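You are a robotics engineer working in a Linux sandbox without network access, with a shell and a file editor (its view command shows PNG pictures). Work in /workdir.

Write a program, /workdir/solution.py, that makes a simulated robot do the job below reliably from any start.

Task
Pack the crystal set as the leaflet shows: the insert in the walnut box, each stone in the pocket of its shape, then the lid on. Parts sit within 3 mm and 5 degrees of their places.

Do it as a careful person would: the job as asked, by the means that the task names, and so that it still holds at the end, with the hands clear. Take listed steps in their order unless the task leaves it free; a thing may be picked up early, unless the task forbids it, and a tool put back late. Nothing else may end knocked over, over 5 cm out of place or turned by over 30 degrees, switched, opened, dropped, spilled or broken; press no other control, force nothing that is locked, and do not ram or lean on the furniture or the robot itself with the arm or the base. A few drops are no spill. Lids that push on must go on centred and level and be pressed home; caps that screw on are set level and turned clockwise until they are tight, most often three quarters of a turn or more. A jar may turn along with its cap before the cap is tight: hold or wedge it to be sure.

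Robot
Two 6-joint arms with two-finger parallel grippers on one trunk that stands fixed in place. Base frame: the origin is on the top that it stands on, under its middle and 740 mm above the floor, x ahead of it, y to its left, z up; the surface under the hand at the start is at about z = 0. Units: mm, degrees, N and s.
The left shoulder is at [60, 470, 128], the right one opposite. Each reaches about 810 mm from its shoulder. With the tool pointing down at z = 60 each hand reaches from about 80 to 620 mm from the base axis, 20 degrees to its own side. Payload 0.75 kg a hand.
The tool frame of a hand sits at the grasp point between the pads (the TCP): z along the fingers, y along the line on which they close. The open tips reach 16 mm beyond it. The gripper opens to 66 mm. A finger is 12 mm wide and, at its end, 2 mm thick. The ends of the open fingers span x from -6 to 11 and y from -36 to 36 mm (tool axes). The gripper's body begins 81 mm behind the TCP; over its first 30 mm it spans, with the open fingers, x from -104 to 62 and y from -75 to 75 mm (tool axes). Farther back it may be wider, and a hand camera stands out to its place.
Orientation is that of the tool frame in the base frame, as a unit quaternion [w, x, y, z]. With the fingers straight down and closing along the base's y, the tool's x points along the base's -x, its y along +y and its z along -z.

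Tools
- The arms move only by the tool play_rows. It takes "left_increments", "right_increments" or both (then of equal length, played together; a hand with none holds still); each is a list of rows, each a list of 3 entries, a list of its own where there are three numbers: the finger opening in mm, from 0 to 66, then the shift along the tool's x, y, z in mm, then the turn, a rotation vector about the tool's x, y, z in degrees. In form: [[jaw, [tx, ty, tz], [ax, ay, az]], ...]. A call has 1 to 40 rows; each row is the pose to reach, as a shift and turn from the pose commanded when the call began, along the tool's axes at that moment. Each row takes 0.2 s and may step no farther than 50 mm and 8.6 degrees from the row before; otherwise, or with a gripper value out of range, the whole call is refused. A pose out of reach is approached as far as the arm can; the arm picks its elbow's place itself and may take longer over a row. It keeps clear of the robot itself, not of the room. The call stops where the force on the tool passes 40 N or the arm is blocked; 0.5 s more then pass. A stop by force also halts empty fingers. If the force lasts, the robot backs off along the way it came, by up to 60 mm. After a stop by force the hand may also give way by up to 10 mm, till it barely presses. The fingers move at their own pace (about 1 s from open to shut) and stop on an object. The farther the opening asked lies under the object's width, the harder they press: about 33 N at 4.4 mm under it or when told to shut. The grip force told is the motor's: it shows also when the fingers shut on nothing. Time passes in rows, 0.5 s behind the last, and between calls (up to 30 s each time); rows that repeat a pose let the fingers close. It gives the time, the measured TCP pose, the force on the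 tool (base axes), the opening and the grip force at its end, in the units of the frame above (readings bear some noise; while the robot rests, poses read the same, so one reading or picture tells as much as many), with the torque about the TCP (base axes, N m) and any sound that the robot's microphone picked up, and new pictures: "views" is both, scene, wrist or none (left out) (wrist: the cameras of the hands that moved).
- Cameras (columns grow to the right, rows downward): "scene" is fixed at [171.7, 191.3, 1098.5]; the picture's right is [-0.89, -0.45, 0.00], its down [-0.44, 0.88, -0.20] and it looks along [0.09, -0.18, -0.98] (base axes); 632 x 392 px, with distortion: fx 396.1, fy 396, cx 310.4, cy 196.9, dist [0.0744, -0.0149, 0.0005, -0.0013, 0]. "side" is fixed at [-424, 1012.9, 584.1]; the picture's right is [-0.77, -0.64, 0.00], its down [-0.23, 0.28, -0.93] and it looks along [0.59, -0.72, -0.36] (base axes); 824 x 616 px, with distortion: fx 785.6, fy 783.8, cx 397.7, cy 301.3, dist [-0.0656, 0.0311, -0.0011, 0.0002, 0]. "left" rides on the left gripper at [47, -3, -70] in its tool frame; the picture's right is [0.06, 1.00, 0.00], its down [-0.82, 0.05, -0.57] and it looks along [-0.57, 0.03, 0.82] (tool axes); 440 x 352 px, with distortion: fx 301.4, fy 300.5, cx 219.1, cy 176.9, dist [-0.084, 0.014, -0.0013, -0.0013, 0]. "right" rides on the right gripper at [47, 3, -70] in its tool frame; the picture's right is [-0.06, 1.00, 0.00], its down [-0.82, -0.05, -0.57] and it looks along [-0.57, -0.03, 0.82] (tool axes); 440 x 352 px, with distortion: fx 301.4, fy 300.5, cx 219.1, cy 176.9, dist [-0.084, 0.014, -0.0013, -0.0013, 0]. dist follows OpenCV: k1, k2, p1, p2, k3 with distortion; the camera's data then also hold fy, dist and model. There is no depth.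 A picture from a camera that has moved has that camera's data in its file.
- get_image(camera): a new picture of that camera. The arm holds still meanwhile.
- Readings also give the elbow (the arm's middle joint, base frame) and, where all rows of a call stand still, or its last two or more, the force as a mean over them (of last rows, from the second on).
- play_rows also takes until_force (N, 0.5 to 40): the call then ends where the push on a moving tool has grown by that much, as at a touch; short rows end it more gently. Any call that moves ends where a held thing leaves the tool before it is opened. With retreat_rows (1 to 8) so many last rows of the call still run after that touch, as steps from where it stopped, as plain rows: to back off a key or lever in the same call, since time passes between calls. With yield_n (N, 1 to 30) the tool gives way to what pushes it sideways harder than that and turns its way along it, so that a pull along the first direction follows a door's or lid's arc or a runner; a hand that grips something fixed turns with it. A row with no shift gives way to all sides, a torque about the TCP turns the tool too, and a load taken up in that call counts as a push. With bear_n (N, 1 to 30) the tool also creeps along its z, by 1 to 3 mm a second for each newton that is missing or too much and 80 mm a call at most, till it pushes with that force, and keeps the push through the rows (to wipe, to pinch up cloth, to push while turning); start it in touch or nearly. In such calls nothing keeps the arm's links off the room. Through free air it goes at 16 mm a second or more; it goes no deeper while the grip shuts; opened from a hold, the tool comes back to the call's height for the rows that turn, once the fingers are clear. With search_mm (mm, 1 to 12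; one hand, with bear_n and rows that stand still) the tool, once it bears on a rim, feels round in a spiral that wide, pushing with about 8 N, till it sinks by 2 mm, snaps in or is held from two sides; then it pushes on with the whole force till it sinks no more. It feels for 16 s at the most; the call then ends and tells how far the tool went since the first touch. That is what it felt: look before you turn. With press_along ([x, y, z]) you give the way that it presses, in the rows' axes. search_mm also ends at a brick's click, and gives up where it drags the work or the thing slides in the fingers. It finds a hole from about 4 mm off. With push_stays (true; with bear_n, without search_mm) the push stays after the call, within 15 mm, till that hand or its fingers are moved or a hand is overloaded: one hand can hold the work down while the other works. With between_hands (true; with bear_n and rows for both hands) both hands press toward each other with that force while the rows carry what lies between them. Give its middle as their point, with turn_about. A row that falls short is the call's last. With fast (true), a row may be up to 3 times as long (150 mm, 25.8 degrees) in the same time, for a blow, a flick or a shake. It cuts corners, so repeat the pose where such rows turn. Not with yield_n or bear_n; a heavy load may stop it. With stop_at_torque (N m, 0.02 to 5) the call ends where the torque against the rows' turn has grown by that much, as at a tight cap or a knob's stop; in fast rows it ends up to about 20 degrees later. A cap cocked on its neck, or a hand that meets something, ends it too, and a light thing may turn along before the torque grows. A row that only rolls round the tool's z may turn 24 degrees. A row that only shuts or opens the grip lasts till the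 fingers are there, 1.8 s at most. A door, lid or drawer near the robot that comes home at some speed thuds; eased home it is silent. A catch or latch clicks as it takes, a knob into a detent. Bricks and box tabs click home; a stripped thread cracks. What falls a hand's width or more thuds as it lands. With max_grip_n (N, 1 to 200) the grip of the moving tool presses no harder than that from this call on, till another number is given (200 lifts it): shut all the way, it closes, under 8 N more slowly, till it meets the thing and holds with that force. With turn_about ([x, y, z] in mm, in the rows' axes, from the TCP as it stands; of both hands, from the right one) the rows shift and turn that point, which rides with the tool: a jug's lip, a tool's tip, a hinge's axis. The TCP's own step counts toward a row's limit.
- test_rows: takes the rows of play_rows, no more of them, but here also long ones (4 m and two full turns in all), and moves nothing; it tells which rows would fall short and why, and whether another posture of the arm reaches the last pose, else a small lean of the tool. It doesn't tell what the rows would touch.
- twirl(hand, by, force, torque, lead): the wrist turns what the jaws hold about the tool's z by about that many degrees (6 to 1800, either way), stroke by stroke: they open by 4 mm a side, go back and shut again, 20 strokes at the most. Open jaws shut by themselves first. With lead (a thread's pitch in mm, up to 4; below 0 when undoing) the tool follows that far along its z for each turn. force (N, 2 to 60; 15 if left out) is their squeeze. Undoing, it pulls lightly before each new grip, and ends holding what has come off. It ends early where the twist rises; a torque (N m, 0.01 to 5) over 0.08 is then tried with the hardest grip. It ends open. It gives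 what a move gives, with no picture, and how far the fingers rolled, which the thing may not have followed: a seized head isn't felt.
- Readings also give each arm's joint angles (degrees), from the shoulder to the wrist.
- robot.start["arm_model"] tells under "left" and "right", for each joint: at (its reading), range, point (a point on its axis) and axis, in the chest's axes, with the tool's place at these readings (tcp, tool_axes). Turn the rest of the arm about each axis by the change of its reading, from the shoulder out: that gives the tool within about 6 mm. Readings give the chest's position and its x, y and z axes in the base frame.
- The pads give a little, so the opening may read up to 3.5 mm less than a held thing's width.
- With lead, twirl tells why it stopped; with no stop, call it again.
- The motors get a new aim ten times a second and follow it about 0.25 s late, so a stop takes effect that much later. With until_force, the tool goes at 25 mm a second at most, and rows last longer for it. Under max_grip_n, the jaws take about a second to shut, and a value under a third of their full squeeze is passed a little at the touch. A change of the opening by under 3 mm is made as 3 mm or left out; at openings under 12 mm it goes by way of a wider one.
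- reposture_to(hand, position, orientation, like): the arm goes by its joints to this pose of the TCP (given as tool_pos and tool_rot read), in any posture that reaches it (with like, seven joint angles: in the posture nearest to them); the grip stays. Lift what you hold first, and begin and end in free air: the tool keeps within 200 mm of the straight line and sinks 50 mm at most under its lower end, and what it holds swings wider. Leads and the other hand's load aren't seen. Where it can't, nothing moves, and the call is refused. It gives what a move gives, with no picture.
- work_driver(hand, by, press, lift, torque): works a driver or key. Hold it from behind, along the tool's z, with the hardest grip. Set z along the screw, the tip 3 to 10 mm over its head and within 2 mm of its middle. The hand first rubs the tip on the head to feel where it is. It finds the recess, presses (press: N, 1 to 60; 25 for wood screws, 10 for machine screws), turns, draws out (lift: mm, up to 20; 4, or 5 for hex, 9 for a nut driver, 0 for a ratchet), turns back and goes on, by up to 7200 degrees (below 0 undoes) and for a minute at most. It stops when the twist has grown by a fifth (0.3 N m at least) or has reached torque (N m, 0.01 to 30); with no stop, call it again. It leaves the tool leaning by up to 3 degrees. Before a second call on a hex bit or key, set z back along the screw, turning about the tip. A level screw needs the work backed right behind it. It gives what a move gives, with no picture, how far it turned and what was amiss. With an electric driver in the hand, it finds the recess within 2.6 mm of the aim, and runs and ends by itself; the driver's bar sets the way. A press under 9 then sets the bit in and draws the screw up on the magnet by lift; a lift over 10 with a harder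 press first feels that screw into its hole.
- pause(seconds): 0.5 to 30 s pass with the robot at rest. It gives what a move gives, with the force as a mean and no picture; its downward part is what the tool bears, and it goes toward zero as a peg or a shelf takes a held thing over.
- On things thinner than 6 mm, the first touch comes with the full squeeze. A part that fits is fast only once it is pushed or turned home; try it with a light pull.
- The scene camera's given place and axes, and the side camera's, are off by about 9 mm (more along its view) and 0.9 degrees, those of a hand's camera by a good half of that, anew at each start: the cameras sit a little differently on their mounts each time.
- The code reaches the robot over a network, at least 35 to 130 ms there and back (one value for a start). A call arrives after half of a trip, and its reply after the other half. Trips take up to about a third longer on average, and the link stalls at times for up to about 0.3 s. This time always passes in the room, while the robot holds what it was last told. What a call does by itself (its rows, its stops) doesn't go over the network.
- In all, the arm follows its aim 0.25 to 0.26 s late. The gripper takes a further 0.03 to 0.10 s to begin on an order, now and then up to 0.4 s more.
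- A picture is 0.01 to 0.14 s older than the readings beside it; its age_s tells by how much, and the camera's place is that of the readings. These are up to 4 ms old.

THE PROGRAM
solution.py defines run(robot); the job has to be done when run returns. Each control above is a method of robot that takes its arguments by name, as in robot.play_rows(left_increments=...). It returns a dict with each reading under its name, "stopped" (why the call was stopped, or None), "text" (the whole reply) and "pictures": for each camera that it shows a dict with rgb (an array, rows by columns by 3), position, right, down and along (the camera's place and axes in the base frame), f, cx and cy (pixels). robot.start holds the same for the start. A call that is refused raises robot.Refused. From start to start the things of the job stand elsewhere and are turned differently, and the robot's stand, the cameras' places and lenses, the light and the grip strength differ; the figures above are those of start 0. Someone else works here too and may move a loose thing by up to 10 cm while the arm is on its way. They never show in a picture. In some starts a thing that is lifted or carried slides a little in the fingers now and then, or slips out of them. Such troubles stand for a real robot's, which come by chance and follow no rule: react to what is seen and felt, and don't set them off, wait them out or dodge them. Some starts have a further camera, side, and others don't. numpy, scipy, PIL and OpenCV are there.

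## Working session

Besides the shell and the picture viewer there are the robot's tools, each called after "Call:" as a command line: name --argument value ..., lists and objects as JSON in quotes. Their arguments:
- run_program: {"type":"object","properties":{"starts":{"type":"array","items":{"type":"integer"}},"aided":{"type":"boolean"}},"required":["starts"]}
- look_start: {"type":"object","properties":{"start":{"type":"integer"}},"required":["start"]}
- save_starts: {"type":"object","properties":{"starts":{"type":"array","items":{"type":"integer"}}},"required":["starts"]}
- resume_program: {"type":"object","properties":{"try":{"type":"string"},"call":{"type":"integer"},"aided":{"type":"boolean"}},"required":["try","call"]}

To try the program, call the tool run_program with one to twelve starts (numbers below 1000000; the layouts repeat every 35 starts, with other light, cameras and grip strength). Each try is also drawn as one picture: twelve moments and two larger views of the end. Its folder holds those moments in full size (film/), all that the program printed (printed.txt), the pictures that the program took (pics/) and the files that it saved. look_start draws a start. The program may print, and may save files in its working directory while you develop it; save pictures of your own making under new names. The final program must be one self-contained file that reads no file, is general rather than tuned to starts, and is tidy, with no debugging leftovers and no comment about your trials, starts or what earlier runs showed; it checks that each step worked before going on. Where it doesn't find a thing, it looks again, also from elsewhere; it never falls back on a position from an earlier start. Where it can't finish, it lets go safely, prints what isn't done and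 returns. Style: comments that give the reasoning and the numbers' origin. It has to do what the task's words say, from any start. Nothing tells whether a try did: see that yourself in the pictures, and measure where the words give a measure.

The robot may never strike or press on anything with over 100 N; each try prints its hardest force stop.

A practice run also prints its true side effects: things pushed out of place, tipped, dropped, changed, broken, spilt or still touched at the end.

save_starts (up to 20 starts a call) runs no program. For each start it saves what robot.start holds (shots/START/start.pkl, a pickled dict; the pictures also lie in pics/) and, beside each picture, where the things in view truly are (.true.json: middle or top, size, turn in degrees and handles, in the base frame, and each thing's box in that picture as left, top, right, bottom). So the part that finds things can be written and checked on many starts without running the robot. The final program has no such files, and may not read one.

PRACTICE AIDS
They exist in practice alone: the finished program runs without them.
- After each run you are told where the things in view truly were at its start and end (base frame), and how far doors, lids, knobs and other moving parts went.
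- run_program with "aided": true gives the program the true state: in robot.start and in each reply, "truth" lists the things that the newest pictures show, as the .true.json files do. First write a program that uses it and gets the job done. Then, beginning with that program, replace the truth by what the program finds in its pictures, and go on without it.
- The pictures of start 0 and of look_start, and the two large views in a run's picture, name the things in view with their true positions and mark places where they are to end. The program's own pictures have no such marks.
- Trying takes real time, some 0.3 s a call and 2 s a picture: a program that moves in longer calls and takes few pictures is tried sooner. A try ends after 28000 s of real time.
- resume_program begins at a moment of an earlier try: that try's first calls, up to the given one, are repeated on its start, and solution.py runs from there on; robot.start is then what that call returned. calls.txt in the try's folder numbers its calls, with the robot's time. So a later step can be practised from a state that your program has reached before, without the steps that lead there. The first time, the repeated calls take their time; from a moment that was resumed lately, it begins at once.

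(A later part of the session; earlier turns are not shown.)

View /workdir/tmp/a.png

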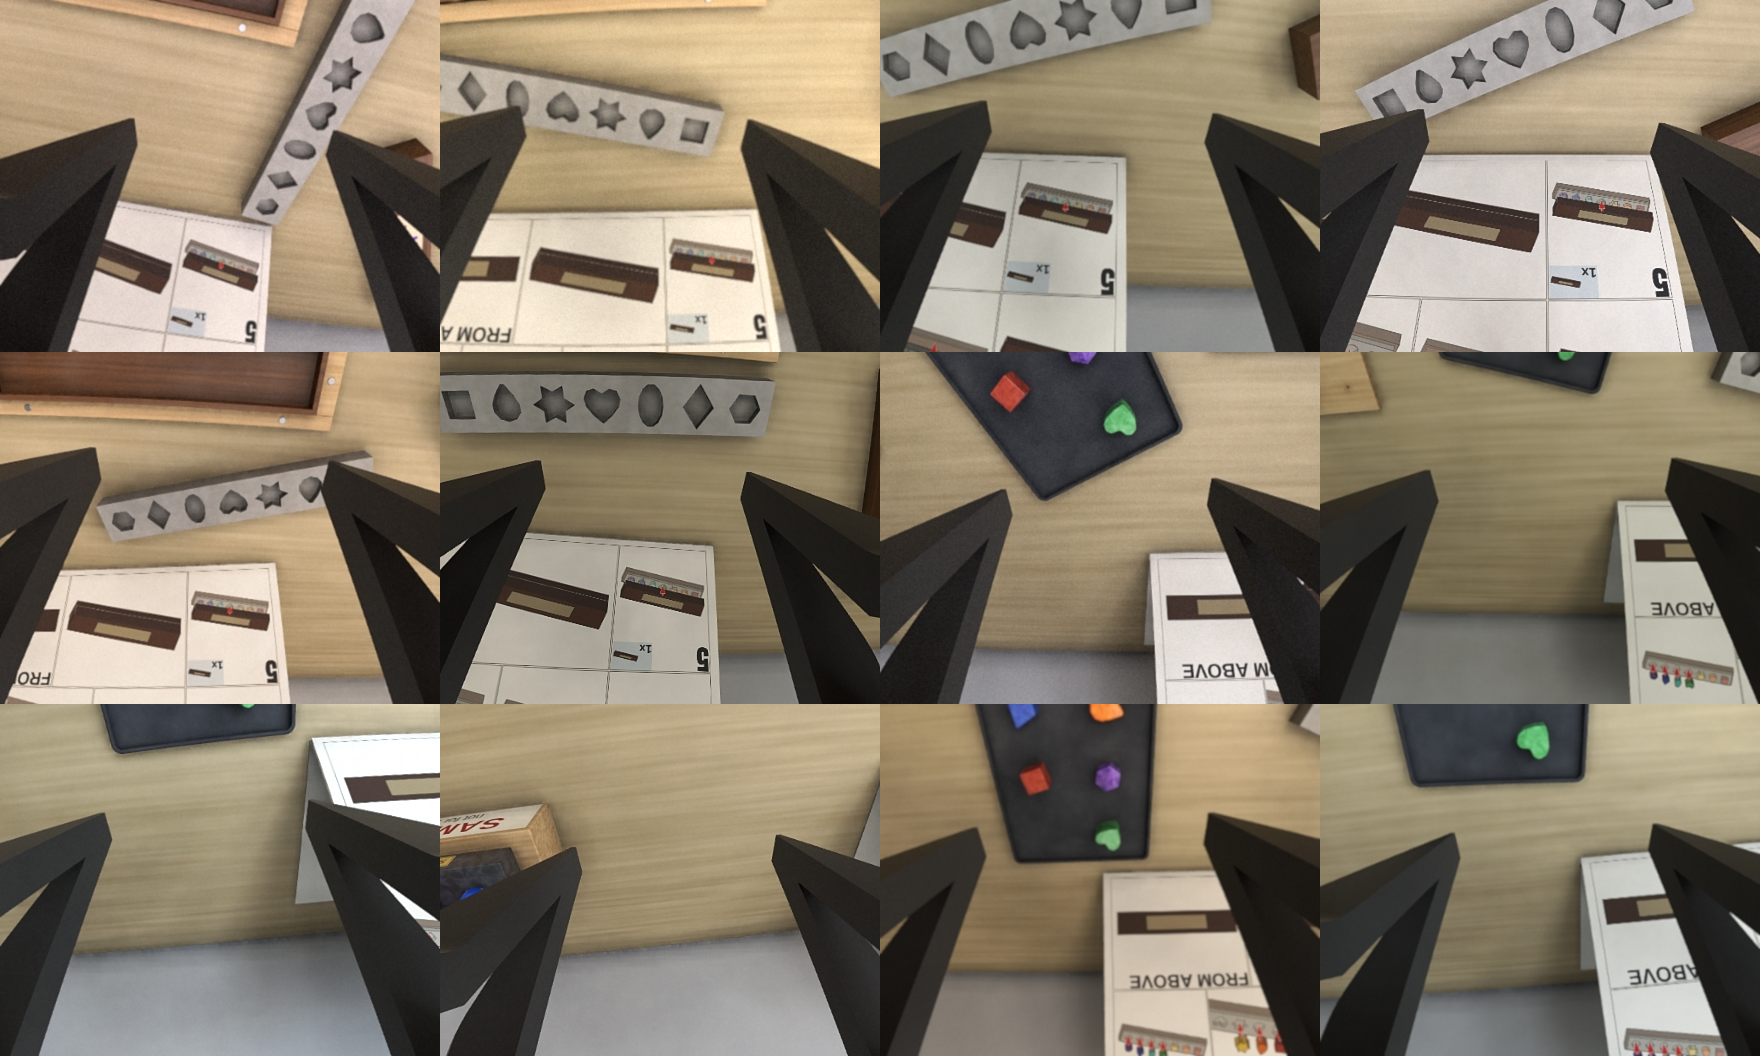

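```bash
cd /workdir; cat > explib.py <<'EOF'
import numpy as np, cv2, pickle, time
from scipy.spatial.transform import Rotation as Rot
np.set_printoptions(precision=2, suppress=True, linewidth=200)
def q2R(q): return Rot.from_quat([q[1],q[2],q[3],q[0]]).as_matrix()
def rv(v): return Rot.from_rotvec(np.radians(v)).as_matrix()
def vr(R): return np.degrees(Rot.from_matrix(R).as_rotvec())
DOWN=np.diag([-1.,1,-1])
def down(yaw=0,pitch=0): return rv([0,0,yaw])@DOWN@rv([0,pitch,0])
LOG=[]
class Arm:
    def __init__(s,robot,n):
        s.r=robot; s.n=n; s.last=robot.start
        s.p=np.array(robot.start[n+'_tool_pos']); s.R=q2R(robot.start[n+'_tool_rot']); s.jaw=66
    def meas(s): return np.array(s.last[s.n+'_tool_pos']), q2R(s.last[s.n+'_tool_rot'])
    def go(s,p=None,R=None,jaw=None,step=40,hold=0,tag='',**kw):
        p=s.p if p is None else np.array(p,float); R=s.R if R is None else R
        if jaw is not None: s.jaw=jaw
        d=s.R.T@(p-s.p); a=vr(s.R.T@R)
        n=max(1,int(np.ceil(max(np.linalg.norm(d)/step,np.linalg.norm(a)/8))))
        rows=[[float(s.jaw),(d*k/n).tolist(),(a*k/n).tolist()] for k in range(1,n+1)]
        rows+=[rows[-1]]*hold
        kw.setdefault('views','none')
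        r=s.r.play_rows(**{s.n+'_increments':rows},**kw)
        s.p,s.R,s.last=p,R,r
        pm,Rm=s.meas()
        print(f"{tag} {s.n} t={r['time']} cmd",p,'err',pm-p,'rot',vr(Rm@R.T),'F',r[s.n+'_force'],'w',r[s.n+'_grip_width'],r[s.n+'_grip_force'],'q',r[s.n+'_joint angles'],r['stopped'] or '')
        LOG.append(dict(tag=tag,hand=s.n,p=p,R=R,r=r))
        return r
    def pic(s,tag=''):
        r=s.r.get_image(camera=s.n)
        LOG.append(dict(tag=tag,hand=s.n,p=s.p,R=s.R,r=r))
        return r
def save(): pickle.dump(LOG,open('log.pkl','wb'))
EOF
cat > mk.sh <<'EOF'
#!/bin/bash
# usage: mk.sh a.py b.py ... -> solution.py
cat "$@" > /workdir/solution.py
EOF
chmod +x mk.sh
cat > e1.py <<'EOF'
def run(robot):
    L=Arm(robot,'left'); R=Arm(robot,'right')
    T={t['name']:t for t in robot.start['truth']} if isinstance(robot.start['truth'],list) else None
    print(type(robot.start['truth']), robot.start['truth'] if T is None else list(T))
    print(robot.test_rows(left_increments=[[66,[0,0,0],[0,0,0]],[66,[-600,0,0],[0,0,0]]]))
    r=L.go(hold=3,tag='still'); print(r['text']); print(r.keys())
    R.go([250,-350,250],down(0))
    L.go([330,100,260],down(0,-25),views='wrist',tag='leaf1')
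    L.go([400,60,250],down(0,-25),views='wrist',tag='leaf2')
    L.go([400,-60,250],down(0,-25),views='wrist',tag='leaf3')
    L.go([400,-150,250],down(0,-25),views='both',tag='leaf4')
    L.go([330,33,200],down(0,0))
    for y in [130,33,-60]:
        L.go([330,y,120],down(0),views='wrist',tag='ins')
        L.go([359,y,70],down(0),views='wrist',tag='ins')
        L.go([274,y,70],down(0),views='wrist',tag='box')
    L.go([274,10,200],down(0,25),views='wrist',tag='box')
    L.go([400,350,200],down(0))
    L.go([400,350,150],down(-72),views='wrist',tag='lid')
    L.go([445,351,70],down(-72),views='wrist',tag='lid')
    L.go([350,350,200],down(0))
    for j in [66,55,45,35,25,15,0]:
        L.go(jaw=j,hold=5,views='wrist',tag='jaw')
    R.go([230,-272,200],down(0,15),views='wrist',tag='tray')
    for n in ['jasper cube','carnelian drop','calcite star','aventurine heart','amazonite oval','lapis diamond','amethyst point']:
        c=T[n]['centre']
        R.go([c[0],c[1],60],down(0),views='wrist',tag=n)
    r=R.pic(); print(r['text'],r.keys())
    save()
EOF
./mk.sh explib.py e1.py
```

```text
(no output)
```

Call:
run_program --starts '[16]' --aided true

```text
start 16: the program ran to its end; ended at 54 s after 38 calls; force stops 0; side effects: none; picture: runs/003_start16/film.png
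truly, at the start (base frame, mm): pocket insert middle [359.0, 33.0, 11.0], turned 92.0 degrees; jasper cube middle [285.0, -301.0, 15.0], turned -65.0 degrees; carnelian drop middle [213.0, -242.0, 15.0], turned -10.0 degrees; calcite star middle [162.0, -324.0, 15.0], turned -70.0 degrees; aventurine heart middle [335.0, -220.0, 15.0], turned -115.0 degrees; amazonite oval middle [149.0, -255.0, 15.0], turned -20.0 degrees; lapis diamond middle [223.0, -313.0, 15.0], turned -105.0 degrees; amethyst point middle [274.0, -232.0, 18.0], turned -60.0 degrees; walnut lid middle [445.0, 351.0, 17.0], turned 18.0 degrees; walnut box middle [274.0, 10.0, 10.0], turned -90.0 degrees; leaflet middle [600.0, -60.0, 133.0], turned -93.0 degrees; sorting tray middle [249.0, -272.0, 5.0], turned -80.0 degrees; barrel bead middle [258.0, -509.0, 22.0], turned -90.0 degrees
truly, at the end (base frame, mm): pocket insert middle [359.0, 33.0, 11.0], turned 92.0 degrees; jasper cube middle [285.0, -301.0, 15.0], turned -65.0 degrees; carnelian drop middle [213.0, -242.0, 15.0], turned -10.0 degrees; calcite star middle [162.0, -324.0, 15.0], turned -70.0 degrees; aventurine heart middle [335.0, -220.0, 15.0], turned -115.0 degrees; amazonite oval middle [149.0, -255.0, 15.0], turned -20.0 degrees; lapis diamond middle [223.0, -313.0, 15.0], turned -105.0 degrees; amethyst point middle [274.0, -232.0, 18.0], turned -60.0 degrees; walnut lid middle [445.0, 351.0, 17.0], turned 18.0 degrees; sorting tray middle [249.0, -272.0, 5.0], turned -80.0 degrees; walnut box middle [274.0, 10.0, 10.0], turned -90.0 degrees; wheel bead middle [314.0, -565.0, 15.0], turned -90.0 degrees; bead board middle [314.0, -565.0, 7.0], turned -90.0 degrees; faceted bead middle [370.0, -565.0, 18.0], turned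 -90.0 degrees; leaflet middle [600.0, -60.0, 133.0], turned -93.0 degrees; wheel bead middle [314.0, -621.0, 15.0], turned -90.0 degrees
 rot [-1.49  1.26 -0.23] F [2.5, 0.0, -1.8] w 66.0 0.1 q [-8.8, -11.6, 0.0, 110.7, 1.3, 82.5, -9.2] 
jaw left t=33.6 cmd [350. 350. 200.] err [ -3.8 159.7 -12.6] rot [-1.49  1.15 -0.23] F [1.0, -0.8, -0.6] w 54.9 0.1 q [-8.8, -11.7, 0.0, 110.7, 1.3, 82.5, -9.2] 
jaw left t=35.6 cmd [350. 350. 200.] err [ -3.8 159.9 -12.3] rot [-1.49  1.15 -0.11] F [2.1, -0.5, -0.5] w 45.0 0.0 q [-8.8, -11.7, 0.0, 110.7, 1.3, 82.5, -9.2] 
jaw left t=37.6 cmd [350. 350. 200.] err [ -4.2 160.  -11.6] rot [-1.49  0.92 -0.11] F [2.7, 0.5, 0.2] w 35.1 0.0 q [-8.9, -11.9, 0.0, 110.7, 1.3, 82.4, -9.2] 
jaw left t=39.5 cmd [350. 350. 200.] err [ -4.1 160.5 -11.2] rot [-1.49  0.92 -0.11] F [0.6, 0.9, -0.2] w 24.9 0.0 q [-9.0, -12.0, 0.0, 110.7, 1.4, 82.4, -9.3] 
jaw left t=41.5 cmd [350. 350. 200.] err [ -4.5 160.3 -10.5] rot [-1.49  0.92 -0.11] F [-0.5, 0.6, -1.4] w 15.0 0.1 q [-9.0, -12.0, 0.0, 110.6, 1.4, 82.6, -9.3] 
jaw left t=43.5 cmd [350. 350. 200.] err [ -4.4 160.2 -10.2] rot [-1.49  0.92 -0.11] F [0.8, -0.1, -1.4] w 0.0 26.2 q [-8.9, -12.0, 0.0, 110.6, 1.4, 82.6, -9.3] 
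tray right t=44.7 cmd [ 230. -272.  200.] err [-3.3 -3.3  3.9] rot [ 0.14 -0.52  0.21] F [-1.8, -1.8, -0.9] w 66.0 0.1 q [41.9, -12.4, 0.0, 109.4, 9.7, 93.9, 41.4] 
jasper cube right t=46.0 cmd [ 285. -301.   60.] err [-1.   2.3  6.8] rot [ 0.57 -0.11 -0.11] F [0.3, 0.7, 1.2] w 66.0 0.0 q [37.1, -5.6, 0.0, 129.1, 0.5, 56.0, 36.8] 
carnelian drop right t=47.2 cmd [ 213. -242.   60.] err [-1.8 -2.7 -1.7] rot [-0.57  0.57 -0.11] F [-1.0, 0.6, -1.2] w 66.0 0.0 q [56.0, -5.6, 0.0, 131.1, 0.2, 55.3, 55.9] 
calcite star right t=48.4 cmd [ 162. -324.   60.] err [1.8 1.6 1.2] rot [ 0.11  0.11 -0.11] F [1.5, 3.0, -0.8] w 66.0 0.1 q [54.7, -24.5, 0.0, 147.8, 0.2, 56.7, 54.6] 
aventurine heart right t=50.2 cmd [ 335. -220.   60.] err [-4.9 -3.1  2.5] rot [0.23 0.   0.  ] F [-3.2, -1.6, 0.1] w 66.0 0.1 q [42.3, 9.3, 0.0, 111.2, 0.2, 59.4, 42.2] 
amazonite oval right t=51.8 cmd [ 149. -255.   60.] err [ 3.1 -2.  -0.1] rot [-0.57  0.34 -0.11] F [1.8, 3.0, -0.4] w 66.0 0.0 q [66.6, -13.1, 0.0, 138.6, 0.1, 55.2, 66.6] 
lapis diamond right t=52.9 cmd [ 223. -313.   60.] err [-1.  -2.3 -1.8] rot [-0.34  0.34  0.23] F [1.0, 1.5, -1.7] w 66.0 0.0 q [43.8, -14.5, 0.0, 140.3, 0.0, 54.8, 43.6] 
amethyst point right t=54.1 cmd [ 274. -232.   60.] err [-0.3 -3.8  0.6] rot [ 0.23 -0.34  0.  ] F [-1.7, -2.7, -0.2] w 66.0 0.1 q [47.6, 1.2, 0.0, 122.4, 0.0, 56.0, 47.6] 
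taken dict_keys(['stopped', 'text', 'taken', 'truth', 'pictures'])
```

```bash
cd /workdir; ls runs/* ; cat runs/003_start16/printed.txt | cut -c1-260 | head -70; cat runs/003_start16/calls.txt | head -10
```

```text
calls.txt
film
film.png
log.pkl
pics
printed.txt
solution.py
<class 'list'> ['pocket insert', 'jasper cube', 'carnelian drop', 'calcite star', 'aventurine heart', 'amazonite oval', 'lapis diamond', 'amethyst point', 'walnut lid', 'walnut box', 'leaflet', 'sorting tray', 'barrel bead']
{'stopped': None, 'text': 'left hand would fall short: row 2 (row 2: the arm is stretched; short by 539.0 mm and 0.0 degrees; no clear posture reaches the last pose from here)', 'left hand would fall short': 'row 2 (row 2: the arm is stretched; short by 539.0 
still left t=1.4 cmd [347.9  65.2 209.9] err [ 0.1 -0.4 -0.7] rot [-0.11  0.    0.  ] F [1.6, -1.5, 0.8] w 66.0 0.0 q [54.6, 30.8, 0.0, 49.0, 0.0, 101.0, 54.5] 
time: 1.4
left_tool_pos: [348.0, 64.8, 209.2]
left_tool_rot: [-0.004, 0.001, 1.0, 0.005]
left_force: [1.6, -1.5, 0.8]
left_mean force: [1.74, -2.14, 1.41]
left_torque: [0.02, 0.01, 0.01]
left_grip_width: 66.0
left_grip_force: 0.0
left_joint angles: [54.6, 30.8, 0.0, 49.0, 0.0, 101.0, 54.5]
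left_elbow: [179.1, 303.0, 355.0]
right_tool_pos: [294.3, -197.3, 295.0]
right_tool_rot: [-0.003, -0.001, 1.0, -0.004]
right_force: [0.0, -0.4, -0.9]
right_mean force: [-0.38, -0.33, -0.74]
right_torque: [0.03, -0.04, -0.02]
right_grip_width: 66.0
right_grip_force: 0.1
right_joint angles: [49.3, 2.0, 0.0, 74.7, 0.0, 104.0, 49.2]
right_elbow: [105.9, -417.0, 426.0]
left joints allow a turn about the tool's z of: [230.0, -120.0]
chest position: [0.1, 0.1, 128.2]
chest axes: [[1.0, 0.0, 0.0], [0.0, 1.0, 0.0], [0.0, 0.0, 1.0]]
dict_keys(['stopped', 'text', 'time', 'left_tool_pos', 'left_tool_rot', 'left_force', 'left_mean force', 'left_torque', 'left_grip_width', 'left_grip_force', 'left_joint angles', 'left_elbow', 'right_tool_pos', 'right_tool_rot', 'right_force', 'right_mean forc
 right t=3.0 cmd [ 250. -350.  250.] err [-0.8  3.4  1.5] rot [-0.23  0.34 -0.11] F [1.6, 1.0, 1.8] w 66.0 0.0 q [33.1, -24.7, 0.0, 109.8, 0.0, 95.4, 33.1] 
leaf1 left t=4.4 cmd [330. 100. 260.] err [-0.3 -2.5 -7.8] rot [ 0.83  0.65 -0.05] F [2.6, -5.6, 2.2] w 66.0 0.0 q [63.4, 11.9, 0.0, 73.3, -22.0, 84.5, 63.3] 
leaf2 left t=5.6 cmd [400.  60. 250.] err [-2.4  1.2  3.6] rot [-0.34 -0.41 -0.07] F [-2.8, 5.6, -3.5] w 66.0 0.0 q [58.3, 26.2, 0.0, 51.7, -21.2, 88.0, 56.3] 
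leaf3 left t=6.8 cmd [400. -60. 250.] err [-0.1 73.1  3.8] rot [-0.47 -0.18  0.01] F [-2.5, 4.0, -2.3] w 66.0 0.2 q [60.8, 45.7, 0.0, 16.6, -22.2, 103.3, 52.9] 
leaf4 left t=7.5 cmd [ 400. -150.  250.] err [ -0.7 162.4   2.5] rot [-0.31 -0.18 -0.19] F [0.2, -1.6, 2.2] w 66.0 0.0 q [60.9, 45.7, 0.0, 16.8, -22.2, 103.2, 52.9] 
 left t=9.4 cmd [330.  33. 200.] err [  0.  158.1  -8.6] rot [0.34 0.46 0.34] F [2.9, -3.4, 2.0] w 66.0 0.2 q [45.9, 6.3, 0.0, 89.2, 0.1, 85.2, 46.1] 
ins left t=10.8 cmd [330. 130. 120.] err [ -1.6 156.7  -6.6] rot [0.   0.8  0.23] F [4.4, -2.6, -0.3] w 66.0 0.2 q [34.0, -1.7, 0.0, 114.6, 0.5, 67.8, 34.0] 
ins left t=11.8 cmd [359. 130.  70.] err [ -2.4 158.9   2.1] rot [-0.92 -0.46  0.23] F [-0.2, -0.5, 0.2] w 66.0 0.0 q [31.1, 4.8, 0.0, 115.2, 0.7, 59.1, 30.9] 
box left t=12.9 cmd [274. 130.  70.] err [  0.9 159.6  -4.2] rot [-0.34  0.46 -0.11] F [3.2, -2.0, 0.7] w 66.0 0.0 q [39.6, -5.2, 0.0, 129.0, 0.7, 56.5, 39.1] 
ins left t=14.3 cmd [330.  33. 120.] err [ -3.5 163.1  -0.2] rot [-0.92 -0.23 -0.11] F [-3.1, 2.4, -0.9] w 66.0 0.1 q [45.6, 7.1, 0.0, 102.1, 0.5, 70.0, 45.2] 
ins left t=15.3 cmd [359.  33.  70.] err [ -4.6 161.1   1. ] rot [-0.57  0.11  0.  ] F [-2.5, 1.7, -0.2] w 66.0 0.1 q [42.9, 14.6, 0.0, 101.7, 0.5, 63.4, 42.6] 
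box left t=16.5 cmd [274.  33.  70.] err [ -0.3 159.8  -6. ] rot [0.23 0.46 0.  ] F [3.3, -3.4, 0.2] w 66.0 0.1 q [52.2, 6.8, 0.0, 114.3, 0.4, 59.4, 51.9] 
ins left t=17.7 cmd [330. -60. 120.] err [ -5.3 163.    0.1] rot [-0.8  -0.23 -0.11] F [-2.8, 4.7, -0.3] w 66.0 0.0 q [54.1, 20.0, 0.0, 83.5, 0.3, 75.8, 53.8] 
ins left t=18.6 cmd [359. -60.  70.] err [ -5.8 161.4   2.8] rot [-0.34  0.    0.  ] F [-4.3, 3.9, -1.5] w 66.0 0.0 q [51.4, 26.3, 0.0, 82.7, 0.3, 70.7, 51.3] 
box left t=19.8 cmd [274. -60.  70.] err [  0.2 159.8 -10. ] rot [ 0.69  0.46 -0.11] F [3.5, -5.0, -1.8] w 66.0 0.1 q [59.9, 20.3, 0.0, 95.2, 0.2, 65.4, 59.7] 
box left t=21.2 cmd [274.  10. 200.] err [ -1.1 161.5 -14.1] rot [ 0.92  0.65 -0.09] F [-0.7, 0.1, -1.9] w 66.0 0.1 q [45.2, 13.5, 0.0, 84.3, 17.7, 101.1, 45.8] 
 left t=23.9 cmd [400. 350. 200.] err [ -6.4 162.   -6.6] rot [-1.26  0.23  0.23] F [-3.3, -1.0, -1.1] w 66.0 0.0 q [-7.9, -3.6, 0.0, 100.9, 1.2, 83.3, -7.9] 
lid left t=26.3 cmd [400. 350. 150.] err [ -1.4 161.3  -1.3] rot [-1.25 -0.36  0.55] F [0.8, 1.1, 2.2] w 66.0 0.1 q [-7.7, -1.6, 0.0, 107.3, 1.3, 74.0, -79.5] 
lid left t=27.5 cmd [445. 351.  70.] err [ -7.1 158.5  -5.2] rot [-1.31  0.53 -0.18] F [-3.6, -0.4, 0.1] w 66.0 0.0 q [-6.6, 11.8, 0.0, 107.1, 1.3, 61.7, -79.4] 
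 left t=29.9 cmd [350. 350. 200.] err [ -3.5 159.5 -14.2] rot [-1.49  1.26 -0.34] F [1.3, -0.4, -1.1] w 66.0 0.0 q [-8.8, -11.5, 0.0, 110.8, 1.3, 82.3, -9.4] 
jaw left t=31.6 cmd [350. 350. 200.] err [ -3.9 159.7 -13.1] rot [-1.49  1.26 -0.23] F [2.5, 0.0, -1.8] w 66.0 0.1 q [-8.8, -11.6, 0.0, 110.7, 1.3, 82.5, -9.2] 
jaw left t=33.6 cmd [350. 350. 200.] err [ -3.8 159.7 -12.6] rot [-1.49  1.15 -0.23] F [1.0, -0.8, -0.6] w 54.9 0.1 q [-8.8, -11.7, 0.0, 110.7, 1.3, 82.5, -9.2] 
jaw left t=35.6 cmd [350. 350. 200.] err [ -3.8 159.9 -12.3] rot [-1.49  1.15 -0.11] F [2.1, -0.5, -0.5] w 45.0 0.0 q [-8.8, -11.7, 0.0, 110.7, 1.3, 82.5, -9.2] 
jaw left t=37.6 cmd [350. 350. 200.] err [ -4.2 160.  -11.6] rot [-1.49  0.92 -0.11] F [2.7, 0.5, 0.2] w 35.1 0.0 q [-8.9, -11.9, 0.0, 110.7, 1.3, 82.4, -9.2] 
jaw left t=39.5 cmd [350. 350. 200.] err [ -4.1 160.5 -11.2] rot [-1.49  0.92 -0.11] F [0.6, 0.9, -0.2] w 24.9 0.0 q [-9.0, -12.0, 0.0, 110.7, 1.4, 82.4, -9.3] 
jaw left t=41.5 cmd [350. 350. 200.] err [ -4.5 160.3 -10.5] rot [-1.49  0.92 -0.11] F [-0.5, 0.6, -1.4] w 15.0 0.1 q [-9.0, -12.0, 0.0, 110.6, 1.4, 82.6, -9.3] 
jaw left t=43.5 cmd [350. 350. 200.] err [ -4.4 160.2 -10.2] rot [-1.49  0.92 -0.11] F [0.8, -0.1, -1.4] w 0.0 26.2 q [-8.9, -12.0, 0.0, 110.6, 1.4, 82.6, -9.3] 
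tray right t=44.7 cmd [ 230. -272.  200.] err [-3.3 -3.3  3.9] rot [ 0.14 -0.52  0.21] F [-1.8, -1.8, -0.9] w 66.0 0.1 q [41.9, -12.4, 0.0, 109.4, 9.7, 93.9, 41.4] 
jasper cube right t=46.0 cmd [ 285. -301.   60.] err [-1.   2.3  6.8] rot [ 0.57 -0.11 -0.11] F [0.3, 0.7, 1.2] w 66.0 0.0 q [37.1, -5.6, 0.0, 129.1, 0.5, 56.0, 36.8] 
carnelian drop right t=47.2 cmd [ 213. -242.   60.] err [-1.8 -2.7 -1.7] rot [-0.57  0.57 -0.11] F [-1.0, 0.6, -1.2] w 66.0 0.0 q [56.0, -5.6, 0.0, 131.1, 0.2, 55.3, 55.9] 
calcite star right t=48.4 cmd [ 162. -324.   60.] err [1.8 1.6 1.2] rot [ 0.11  0.11 -0.11] F [1.5, 3.0, -0.8] w 66.0 0.1 q [54.7, -24.5, 0.0, 147.8, 0.2, 56.7, 54.6] 
aventurine heart right t=50.2 cmd [ 335. -220.   60.] err [-4.9 -3.1  2.5] rot [0.23 0.   0.  ] F [-3.2, -1.6, 0.1] w 66.0 0.1 q [42.3, 9.3, 0.0, 111.2, 0.2, 59.4, 42.2] 
amazonite oval right t=51.8 cmd [ 149. -255.   60.] err [ 3.1 -2.  -0.1] rot [-0.57  0.34 -0.11] F [1.8, 3.0, -0.4] w 66.0 0.0 q [66.6, -13.1, 0.0, 138.6, 0.1, 55.2, 66.6] 
lapis diamond right t=52.9 cmd [ 223. -313.   60.] err [-1.  -2.3 -1.8] rot [-0.34  0.34  0.23] F [1.0, 1.5, -1.7] w 66.0 0.0 q [43.8, -14.5, 0.0, 140.3, 0.0, 54.8, 43.6] 
amethyst point right t=54.1 cmd [ 274. -232.   60.] err [-0.3 -3.8  0.6] rot [ 0.23 -0.34  0.  ] F [-1.7, -2.7, -0.2] w 66.0 0.1 q [47.6, 1.2, 0.0, 122.4, 0.0, 56.0, 47.6] 
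taken dict_keys(['stopped', 'text', 'taken', 'truth', 'pictures'])
1 0.1 s test_rows
2 1.4 s play_rows
3 3.0 s play_rows
4 4.4 s play_rows
5 5.6 s play_rows
6 6.8 s play_rows
7 7.5 s play_rows
8 9.4 s play_rows
9 10.8 s play_rows
10 11.8 s play_rows
```

```bash
cd /workdir; cat > mont.py <<'EOF'
import cv2,numpy as np
def mont(ims,cols,out,scale=1,labels=None):
    ims=[cv2.imread(i) if isinstance(i,str) else i for i in ims]
    if scale!=1: ims=[cv2.resize(i,None,fx=scale,fy=scale,interpolation=cv2.INTER_CUBIC if scale>1 else cv2.INTER_AREA) for i in ims]
    h=max(i.shape[0] for i in ims); w=max(i.shape[1] for i in ims)
    rows=(len(ims)+cols-1)//cols
    M=np.zeros((rows*h,cols*w,3),np.uint8)
    for k,i in enumerate(ims):
        r,c=divmod(k,cols); M[r*h:r*h+i.shape[0],c*w:c*w+i.shape[1]]=i
        if labels: cv2.putText(M,str(labels[k]),(c*w+3,r*h+14),0,0.45,(0,255,255),1,cv2.LINE_AA)
    cv2.imwrite(out,M)
EOF
ls runs/003_start16/pics | tr '\n' ' '; python3 -c "
from mont import *
import pickle
L=pickle.load(open('runs/003_start16/log.pkl','rb'))
g=lambda e: e['r']['pictures'][e['hand']]['rgb'][:,:,::-1]
a=[g(e)[::-1,::-1] for e in L if e['tag'] in('leaf1','leaf3')]
mont(a,2,'tmp/a.png',2)
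a=[g(e) for e in L if e['hand']=='right' and e['r']['pictures'].get('right')][:8]
a+=[g(e) for e in L if e['tag'] in('ins','box') and e['r']['pictures']][-5:-1]
mont(a,4,'tmp/b.png',1)
"
```

```text
000_left.json 000_left.png 000_right.json 000_right.png 000_scene.json 000_scene.png 000_side.json 000_side.png 004_left.json 004_left.png 005_left.json 005_left.png 007_left.json 007_left.png 008_left.json 008_left.png 008_scene.json 008_scene.png 010_left.json 010_left.png 011_left.json 011_left.png 012_left.json 012_left.png 014_left.json 014_left.png 015_left.json 015_left.png 016_left.json 016_left.png 017_left.json 017_left.png 018_left.json 018_left.png 020_left.json 020_left.png 021_left.json 021_left.png 024_left.json 024_left.png 025_left.json 025_left.png 028_left.json 028_left.png 029_left.json 029_left.png 030_left.json 030_left.png 032_left.json 032_left.png 033_left.json 033_left.png 034_left.json 034_left.png 036_left.json 036_left.png 037_right.json 037_right.png 038_right.json 038_right.png 039_right.json 039_right.png 041_right.json 041_right.png 042_right.json 042_right.png 043_right.json 043_right.png 044_right.json 044_right.png 046_right.json 046_right.png 047_right.json 047_right.png 
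```

View /workdir/tmp/a.png

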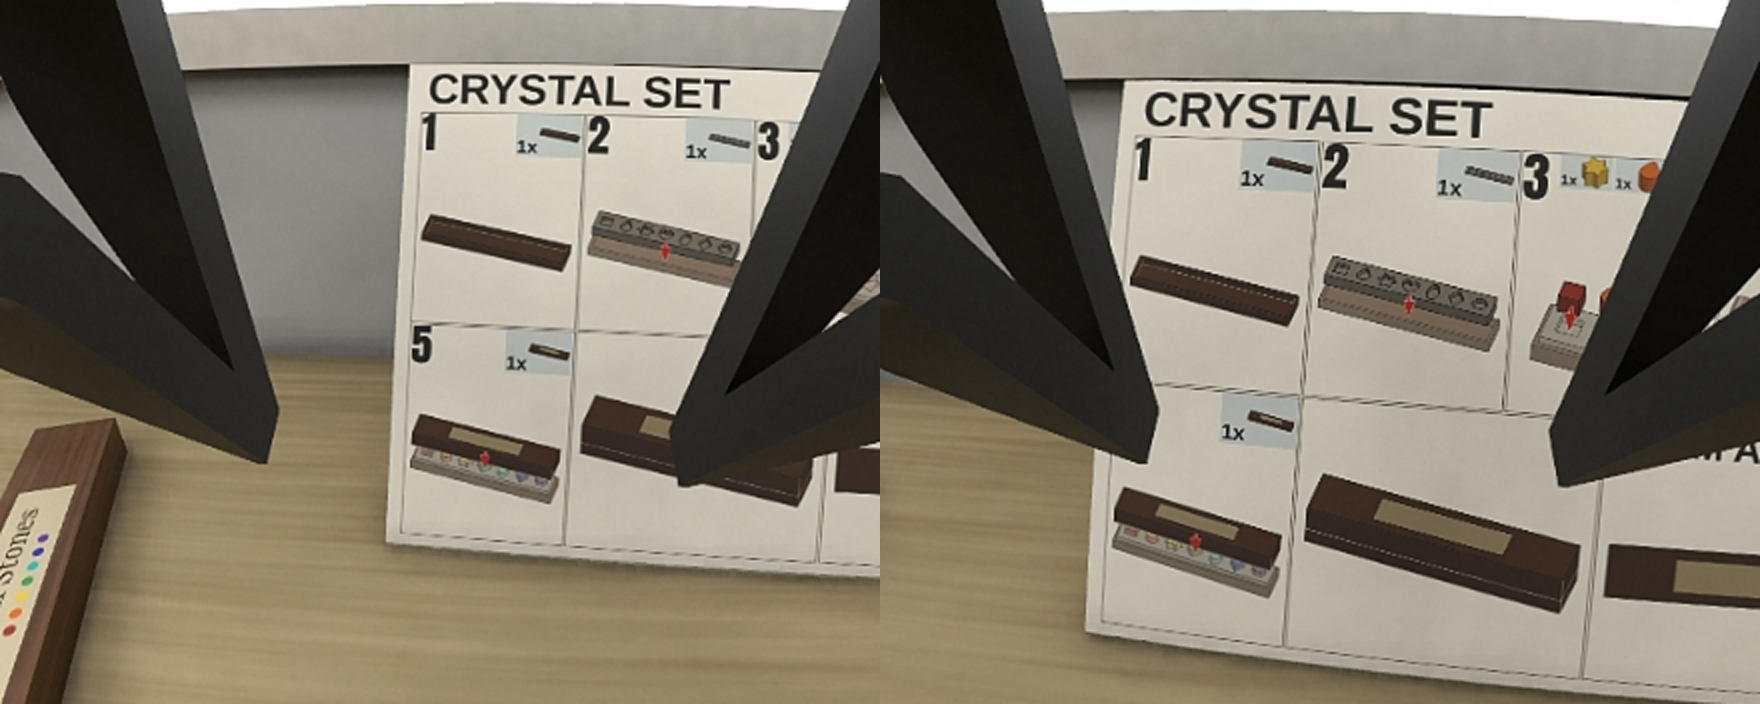

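View /workdir/tmp/b.png

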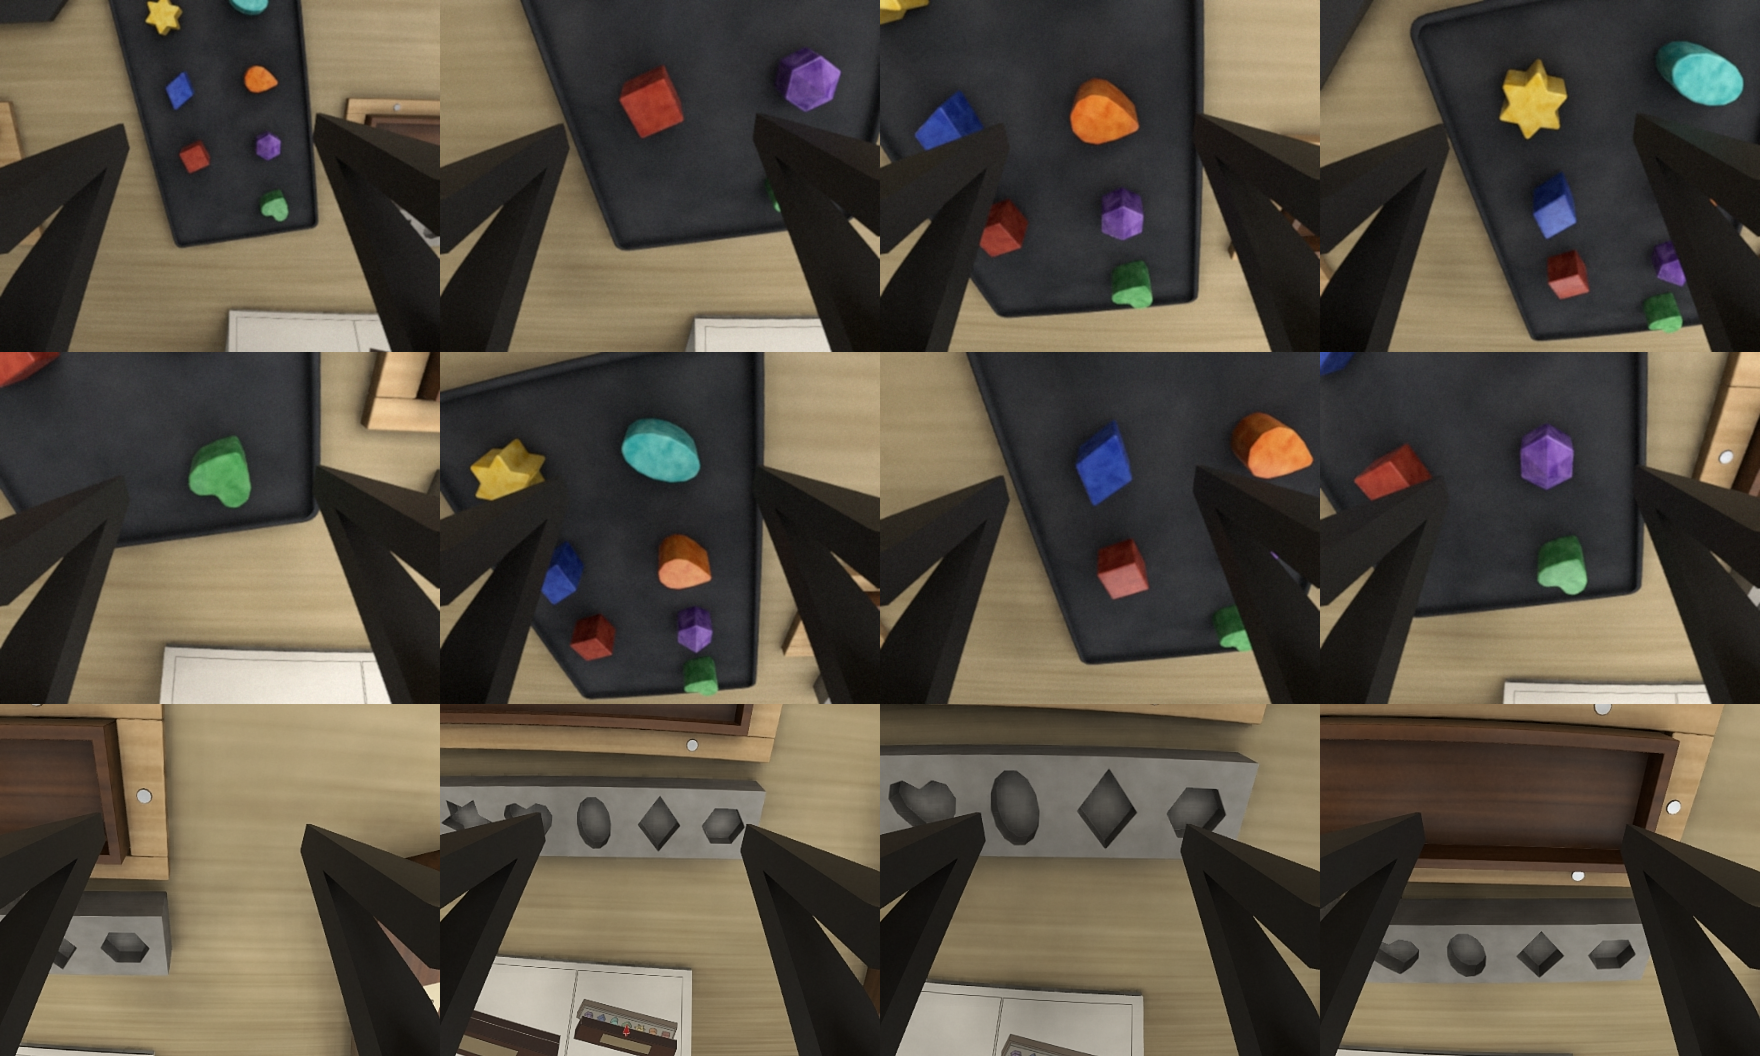

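```bash
cd /workdir
python3 - <<'EOF'
import pickle,numpy as np
from explib import *
s=pickle.load(open('shots/16/start.pkl','rb'))
L=pickle.load(open('runs/003_start16/log.pkl','rb'))
def fk(m,q):
    R=np.eye(3); t=np.zeros(3)
    for a,p,ax,qq in zip(m['at'],m['point'],m['axis'],q):
        ax=np.array(ax); 
        if not ax.any(): continue
        Rj=rv(ax/np.linalg.norm(ax)*(qq-a)); tj=np.array(p)-Rj@p
        t=R@tj+t; R=R@Rj
    return R@m['tcp']+t+[0,0,128], R@np.array(m['tool_axes']).T
for e in L[::2]:
    r=e['r']; h=e['hand']
    if h+'_tool_pos' not in r: continue
    p,R=fk(s['arm_model'][h],r[h+'_joint angles'])
    print(h,p-r[h+'_tool_pos'],vr(R@q2R(r[h+'_tool_rot']).T),r['chest position'],r['chest axes'])
for i in [0,1,2,16]:
    s=pickle.load(open(f'shots/{i}/start.pkl','rb'))
    for h in ['left','right']:
        m=s['arm_model'][h]
        # zero pose
        P=np.array(m['point']);A=np.array(m['axis']);R=np.eye(3);t=np.zeros(3);out=[]
        for a,p,ax in zip(m['at'],P,A):
            if not ax.any(): continue
            out.append((R@p+t,R@ax))
            Rj=rv(ax/np.linalg.norm(ax)*(-a)); tj=p-Rj@p
            t=R@tj+t;R=R@Rj
        print(i,h,[ (o[0].round(1).tolist(),o[1].round(3).tolist()) for o in out],R@m['tcp']+t,(R@np.array(m['tool_axes']).T).round(3).tolist())
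        pic=s['pictures'][h]; Rt=q2R(s[h+'_tool_rot'])
        print('   cam',Rt.T@(pic['position']-s[h+'_tool_pos']),(Rt.T@np.array([pic['right'],pic['down'],pic['along']]).T).round(3).tolist(),pic['f'],pic['fy'],pic['cx'],pic['cy'],pic['dist'].tolist())
EOF
```

```text
left [ 0.1  -0.1  -0.63] [ 0.08 -0.04  0.06] [0.1, 0.1, 128.2] [[1.0, 0.0, 0.0], [0.0, 1.0, 0.0], [0.0, 0.0, 1.0]]
left [0.07 0.29 0.05] [-0.04  0.06  0.04] [0.1, 0.1, 128.2] [[1.0, 0.0, 0.0], [0.0, 1.0, 0.0], [0.0, 0.0, 1.0]]
left [-0.09 -0.39 -0.14] [-0.04 -0.07 -0.05] [0.1, 0.1, 128.2] [[1.0, 0.0, 0.0], [0.0, 1.0, 0.0], [0.0, 0.0, 1.0]]
left [ 0.   -0.16 -0.28] [ 0.09  0.06 -0.09] [0.1, 0.1, 128.2] [[1.0, 0.0, 0.0], [0.0, 1.0, 0.0], [0.0, 0.0, 1.0]]
left [-0.2  -0.1   0.08] [-0.06 -0.04 -0.03] [0.1, 0.1, 128.2] [[1.0, 0.0, 0.0], [0.0, 1.0, 0.0], [0.0, 0.0, 1.0]]
left [-0.17 -0.35  0.1 ] [ 0.02 -0.04 -0.07] [0.1, 0.1, 128.2] [[1.0, 0.0, 0.0], [0.0, 1.0, 0.0], [0.0, 0.0, 1.0]]
left [-0.23  0.11  0.07] [-0.04  0.08 -0.05] [0.1, 0.1, 128.2] [[1.0, 0.0, 0.0], [0.0, 1.0, 0.0], [0.0, 0.0, 1.0]]
left [-0.07 -0.1   0.3 ] [-0.07 -0.01  0.05] [0.1, 0.1, 128.2] [[1.0, 0.0, 0.0], [0.0, 1.0, 0.0], [0.0, 0.0, 1.0]]
left [-0.3  -0.13 -0.64] [0.01 0.12 0.01] [0.1, 0.1, 128.2] [[1.0, 0.0, 0.0], [0.0, 1.0, 0.0], [0.0, 0.0, 1.0]]
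left [-0.06  0.06 -0.1 ] [ 0.02 -0.11  0.05] [0.1, 0.1, 128.2] [[1.0, 0.0, 0.0], [0.0, 1.0, 0.0], [0.0, 0.0, 1.0]]
left [-0.17  0.3  -0.12] [-0.03  0.08 -0.02] [0.1, 0.1, 128.2] [[1.0, 0.0, 0.0], [0.0, 1.0, 0.0], [0.0, 0.0, 1.0]]
left [-0.34  0.03 -0.19] [-0.01  0.1   0.06] [0.1, 0.1, 128.2] [[1.0, 0.0, 0.0], [0.0, 1.0, 0.0], [0.0, 0.0, 1.0]]
left [ 0.13  0.25 -0.19] [0.03 0.03 0.05] [0.1, 0.1, 128.2] [[1.0, 0.0, 0.0], [0.0, 1.0, 0.0], [0.0, 0.0, 1.0]]
left [ 0.05  0.05 -0.25] [-0.07  0.01  0.06] [0.1, 0.1, 128.2] [[1.0, 0.0, 0.0], [0.0, 1.0, 0.0], [0.0, 0.0, 1.0]]
right [0.09 0.   0.05] [-0.09  0.05 -0.03] [0.1, 0.1, 128.2] [[1.0, 0.0, 0.0], [0.0, 1.0, 0.0], [0.0, 0.0, 1.0]]
right [0.22 0.07 0.23] [ 0.01 -0.04  0.05] [0.1, 0.1, 128.2] [[1.0, 0.0, 0.0], [0.0, 1.0, 0.0], [0.0, 0.0, 1.0]]
right [ 0.38 -0.05  0.02] [-0.03 -0.01 -0.05] [0.1, 0.1, 128.2] [[1.0, 0.0, 0.0], [0.0, 1.0, 0.0], [0.0, 0.0, 1.0]]
right [-0.39  0.19  0.01] [-0.07  0.04 -0.08] [0.1, 0.1, 128.2] [[1.0, 0.0, 0.0], [0.0, 1.0, 0.0], [0.0, 0.0, 1.0]]
0 left [([60.0, 470.0, -48.0], [0.0, 0.0, -1.0]), ([60.0, 470.0, 0.0], [-0.0, 1.0, 0.0]), ([119.5, 470.0, 300.0], [-0.0, 1.0, -0.0]), ([119.5, 470.0, 500.0], [0.0, 0.0, -1.0]), ([119.5, 470.0, 600.0], [-0.0, 1.0, 0.0]), ([119.5, 470.0, 704.7], [-0.0, 0.0, -1.0])] [119.44 469.99 799.75] [[1.0, 0.001, -0.001], [-0.001, 1.0, -0.0], [0.001, 0.0, 1.0]]
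   cam [ 47.02  -3.84 -69.55] [[0.061, -0.815, -0.576], [0.998, 0.049, 0.036], [-0.002, -0.577, 0.817]] 301.4 300.5 219.1 176.9 [-0.084, 0.014, -0.0013, -0.0013, 0.0]
0 right [([60.0, -470.0, -48.0], [0.0, 0.0, 1.0]), ([60.0, -470.0, 0.0], [0.0, 1.0, 0.0]), ([119.5, -470.0, 300.0], [0.0, 1.0, -0.0]), ([119.6, -469.9, 500.1], [-0.0, -0.0, 1.0]), ([119.5, -470.0, 600.1], [0.0, 1.0, -0.0]), ([119.5, -470.0, 704.9], [0.0, 0.0, 1.0])] [ 119.45 -469.93  799.92] [[1.0, -0.001, -0.001], [0.001, 1.0, 0.0], [0.001, -0.0, 1.0]]
   cam [ 47.72   2.83 -70.44] [[-0.059, -0.817, -0.574], [0.998, -0.049, -0.032], [-0.002, -0.575, 0.818]] 301.4 300.5 219.1 176.9 [-0.084, 0.014, -0.0013, -0.0013, 0.0]
1 left [([60.0, 470.0, -48.0], [0.0, 0.0, -1.0]), ([60.0, 470.0, -0.0], [-0.0, 1.0, 0.0]), ([119.5, 470.0, 300.0], [-0.0, 1.0, 0.0]), ([119.6, 470.0, 500.1], [-0.0, 0.0, -1.0]), ([119.6, 470.0, 600.0], [-0.0, 1.0, -0.0]), ([119.5, 470.0, 704.8], [-0.0, -0.0, -1.0])] [119.48 470.04 799.73] [[1.0, 0.001, -0.001], [-0.001, 1.0, 0.0], [0.001, -0.0, 1.0]]
   cam [ 46.26  -3.4  -69.77] [[0.06, -0.816, -0.574], [0.998, 0.048, 0.035], [-0.001, -0.575, 0.818]] 301.4 300.5 219.1 176.9 [-0.084, 0.014, -0.0013, -0.0013, 0.0]
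1 right [([60.0, -470.0, -48.0], [0.0, 0.0, 1.0]), ([60.0, -470.0, -0.0], [-0.0, 1.0, 0.0]), ([119.5, -470.0, 300.0], [-0.0, 1.0, -0.0]), ([119.5, -470.0, 500.0], [-0.0, -0.0, 1.0]), ([119.5, -470.0, 600.1], [-0.0, 1.0, 0.0]), ([119.5, -470.0, 704.9], [-0.0, -0.0, 1.0])] [ 119.42 -470.04  799.89] [[1.0, -0.001, -0.001], [0.001, 1.0, -0.0], [0.001, 0.0, 1.0]]
   cam [ 47.92   2.64 -70.34] [[-0.058, -0.817, -0.574], [0.998, -0.048, -0.033], [-0.001, -0.575, 0.818]] 301.4 300.5 219.1 176.9 [-0.084, 0.014, -0.0013, -0.0013, 0.0]
2 left [([60.0, 470.0, -48.0], [0.0, 0.0, -1.0]), ([60.0, 470.0, 0.0], [0.0, 1.0, 0.0]), ([119.5, 470.0, 300.0], [0.0, 1.0, 0.0]), ([119.5, 470.0, 500.0], [0.0, -0.0, -1.0]), ([119.5, 470.0, 600.0], [0.0, 1.0, -0.0]), ([119.5, 470.0, 704.7], [-0.0, -0.0, -1.0])] [119.49 470.08 799.74] [[1.0, 0.001, -0.001], [-0.001, 1.0, 0.0], [0.001, -0.0, 1.0]]
   cam [ 46.29  -3.46 -69.29] [[0.062, -0.816, -0.574], [0.998, 0.05, 0.036], [-0.001, -0.575, 0.818]] 301.4 300.5 219.1 176.9 [-0.084, 0.014, -0.0013, -0.0013, 0.0]
2 right [([60.0, -470.0, -48.0], [0.0, 0.0, 1.0]), ([60.0, -470.0, 0.0], [0.0, 1.0, 0.0]), ([119.6, -470.0, 300.1], [0.0, 1.0, -0.0]), ([119.5, -470.0, 500.0], [-0.0, -0.0, 1.0]), ([119.6, -470.0, 600.0], [0.0, 1.0, 0.0]), ([119.6, -470.0, 704.7], [-0.0, -0.0, 1.0])] [ 119.54 -469.97  799.72] [[1.0, -0.001, -0.001], [0.001, 1.0, -0.0], [0.001, 0.0, 1.0]]
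   cam [ 47.86   2.52 -70.43] [[-0.058, -0.816, -0.575], [0.998, -0.048, -0.033], [-0.001, -0.576, 0.818]] 301.4 300.5 219.1 176.9 [-0.084, 0.014, -0.0013, -0.0013, 0.0]
16 left [([60.0, 470.0, -48.0], [0.0, 0.0, -1.0]), ([60.0, 470.0, 0.0], [-0.0, 1.0, 0.0]), ([119.5, 470.0, 300.0], [-0.0, 1.0, 0.0]), ([119.5, 470.0, 500.0], [-0.0, 0.0, -1.0]), ([119.5, 470.0, 600.1], [-0.0, 1.0, 0.0]), ([119.5, 470.0, 704.9], [-0.0, 0.0, -1.0])] [119.5  470.01 799.91] [[1.0, 0.001, -0.001], [-0.001, 1.0, -0.0], [0.001, 0.0, 1.0]]
   cam [ 46.35  -2.76 -69.57] [[0.06, -0.817, -0.574], [0.998, 0.049, 0.034], [0.0, -0.575, 0.818]] 301.4 300.5 219.1 176.9 [-0.084, 0.014, -0.0013, -0.0013, 0.0]
16 right [([60.0, -470.0, -48.0], [0.0, 0.0, 1.0]), ([60.0, -470.0, 0.0], [-0.0, 1.0, 0.0]), ([119.5, -470.0, 300.0], [-0.0, 1.0, 0.0]), ([119.5, -470.0, 500.0], [-0.0, -0.0, 1.0]), ([119.5, -470.0, 600.0], [-0.0, 1.0, -0.0]), ([119.5, -470.0, 704.7], [-0.0, 0.0, 1.0])] [ 119.4  -469.97  799.73] [[1.0, -0.001, -0.001], [0.001, 1.0, 0.0], [0.001, -0.0, 1.0]]
   cam [ 47.42   2.23 -70.94] [[-0.061, -0.817, -0.573], [0.998, -0.05, -0.035], [0.001, -0.574, 0.819]] 301.4 300.5 219.1 176.9 [-0.084, 0.014, -0.0013, -0.0013, 0.0]
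```

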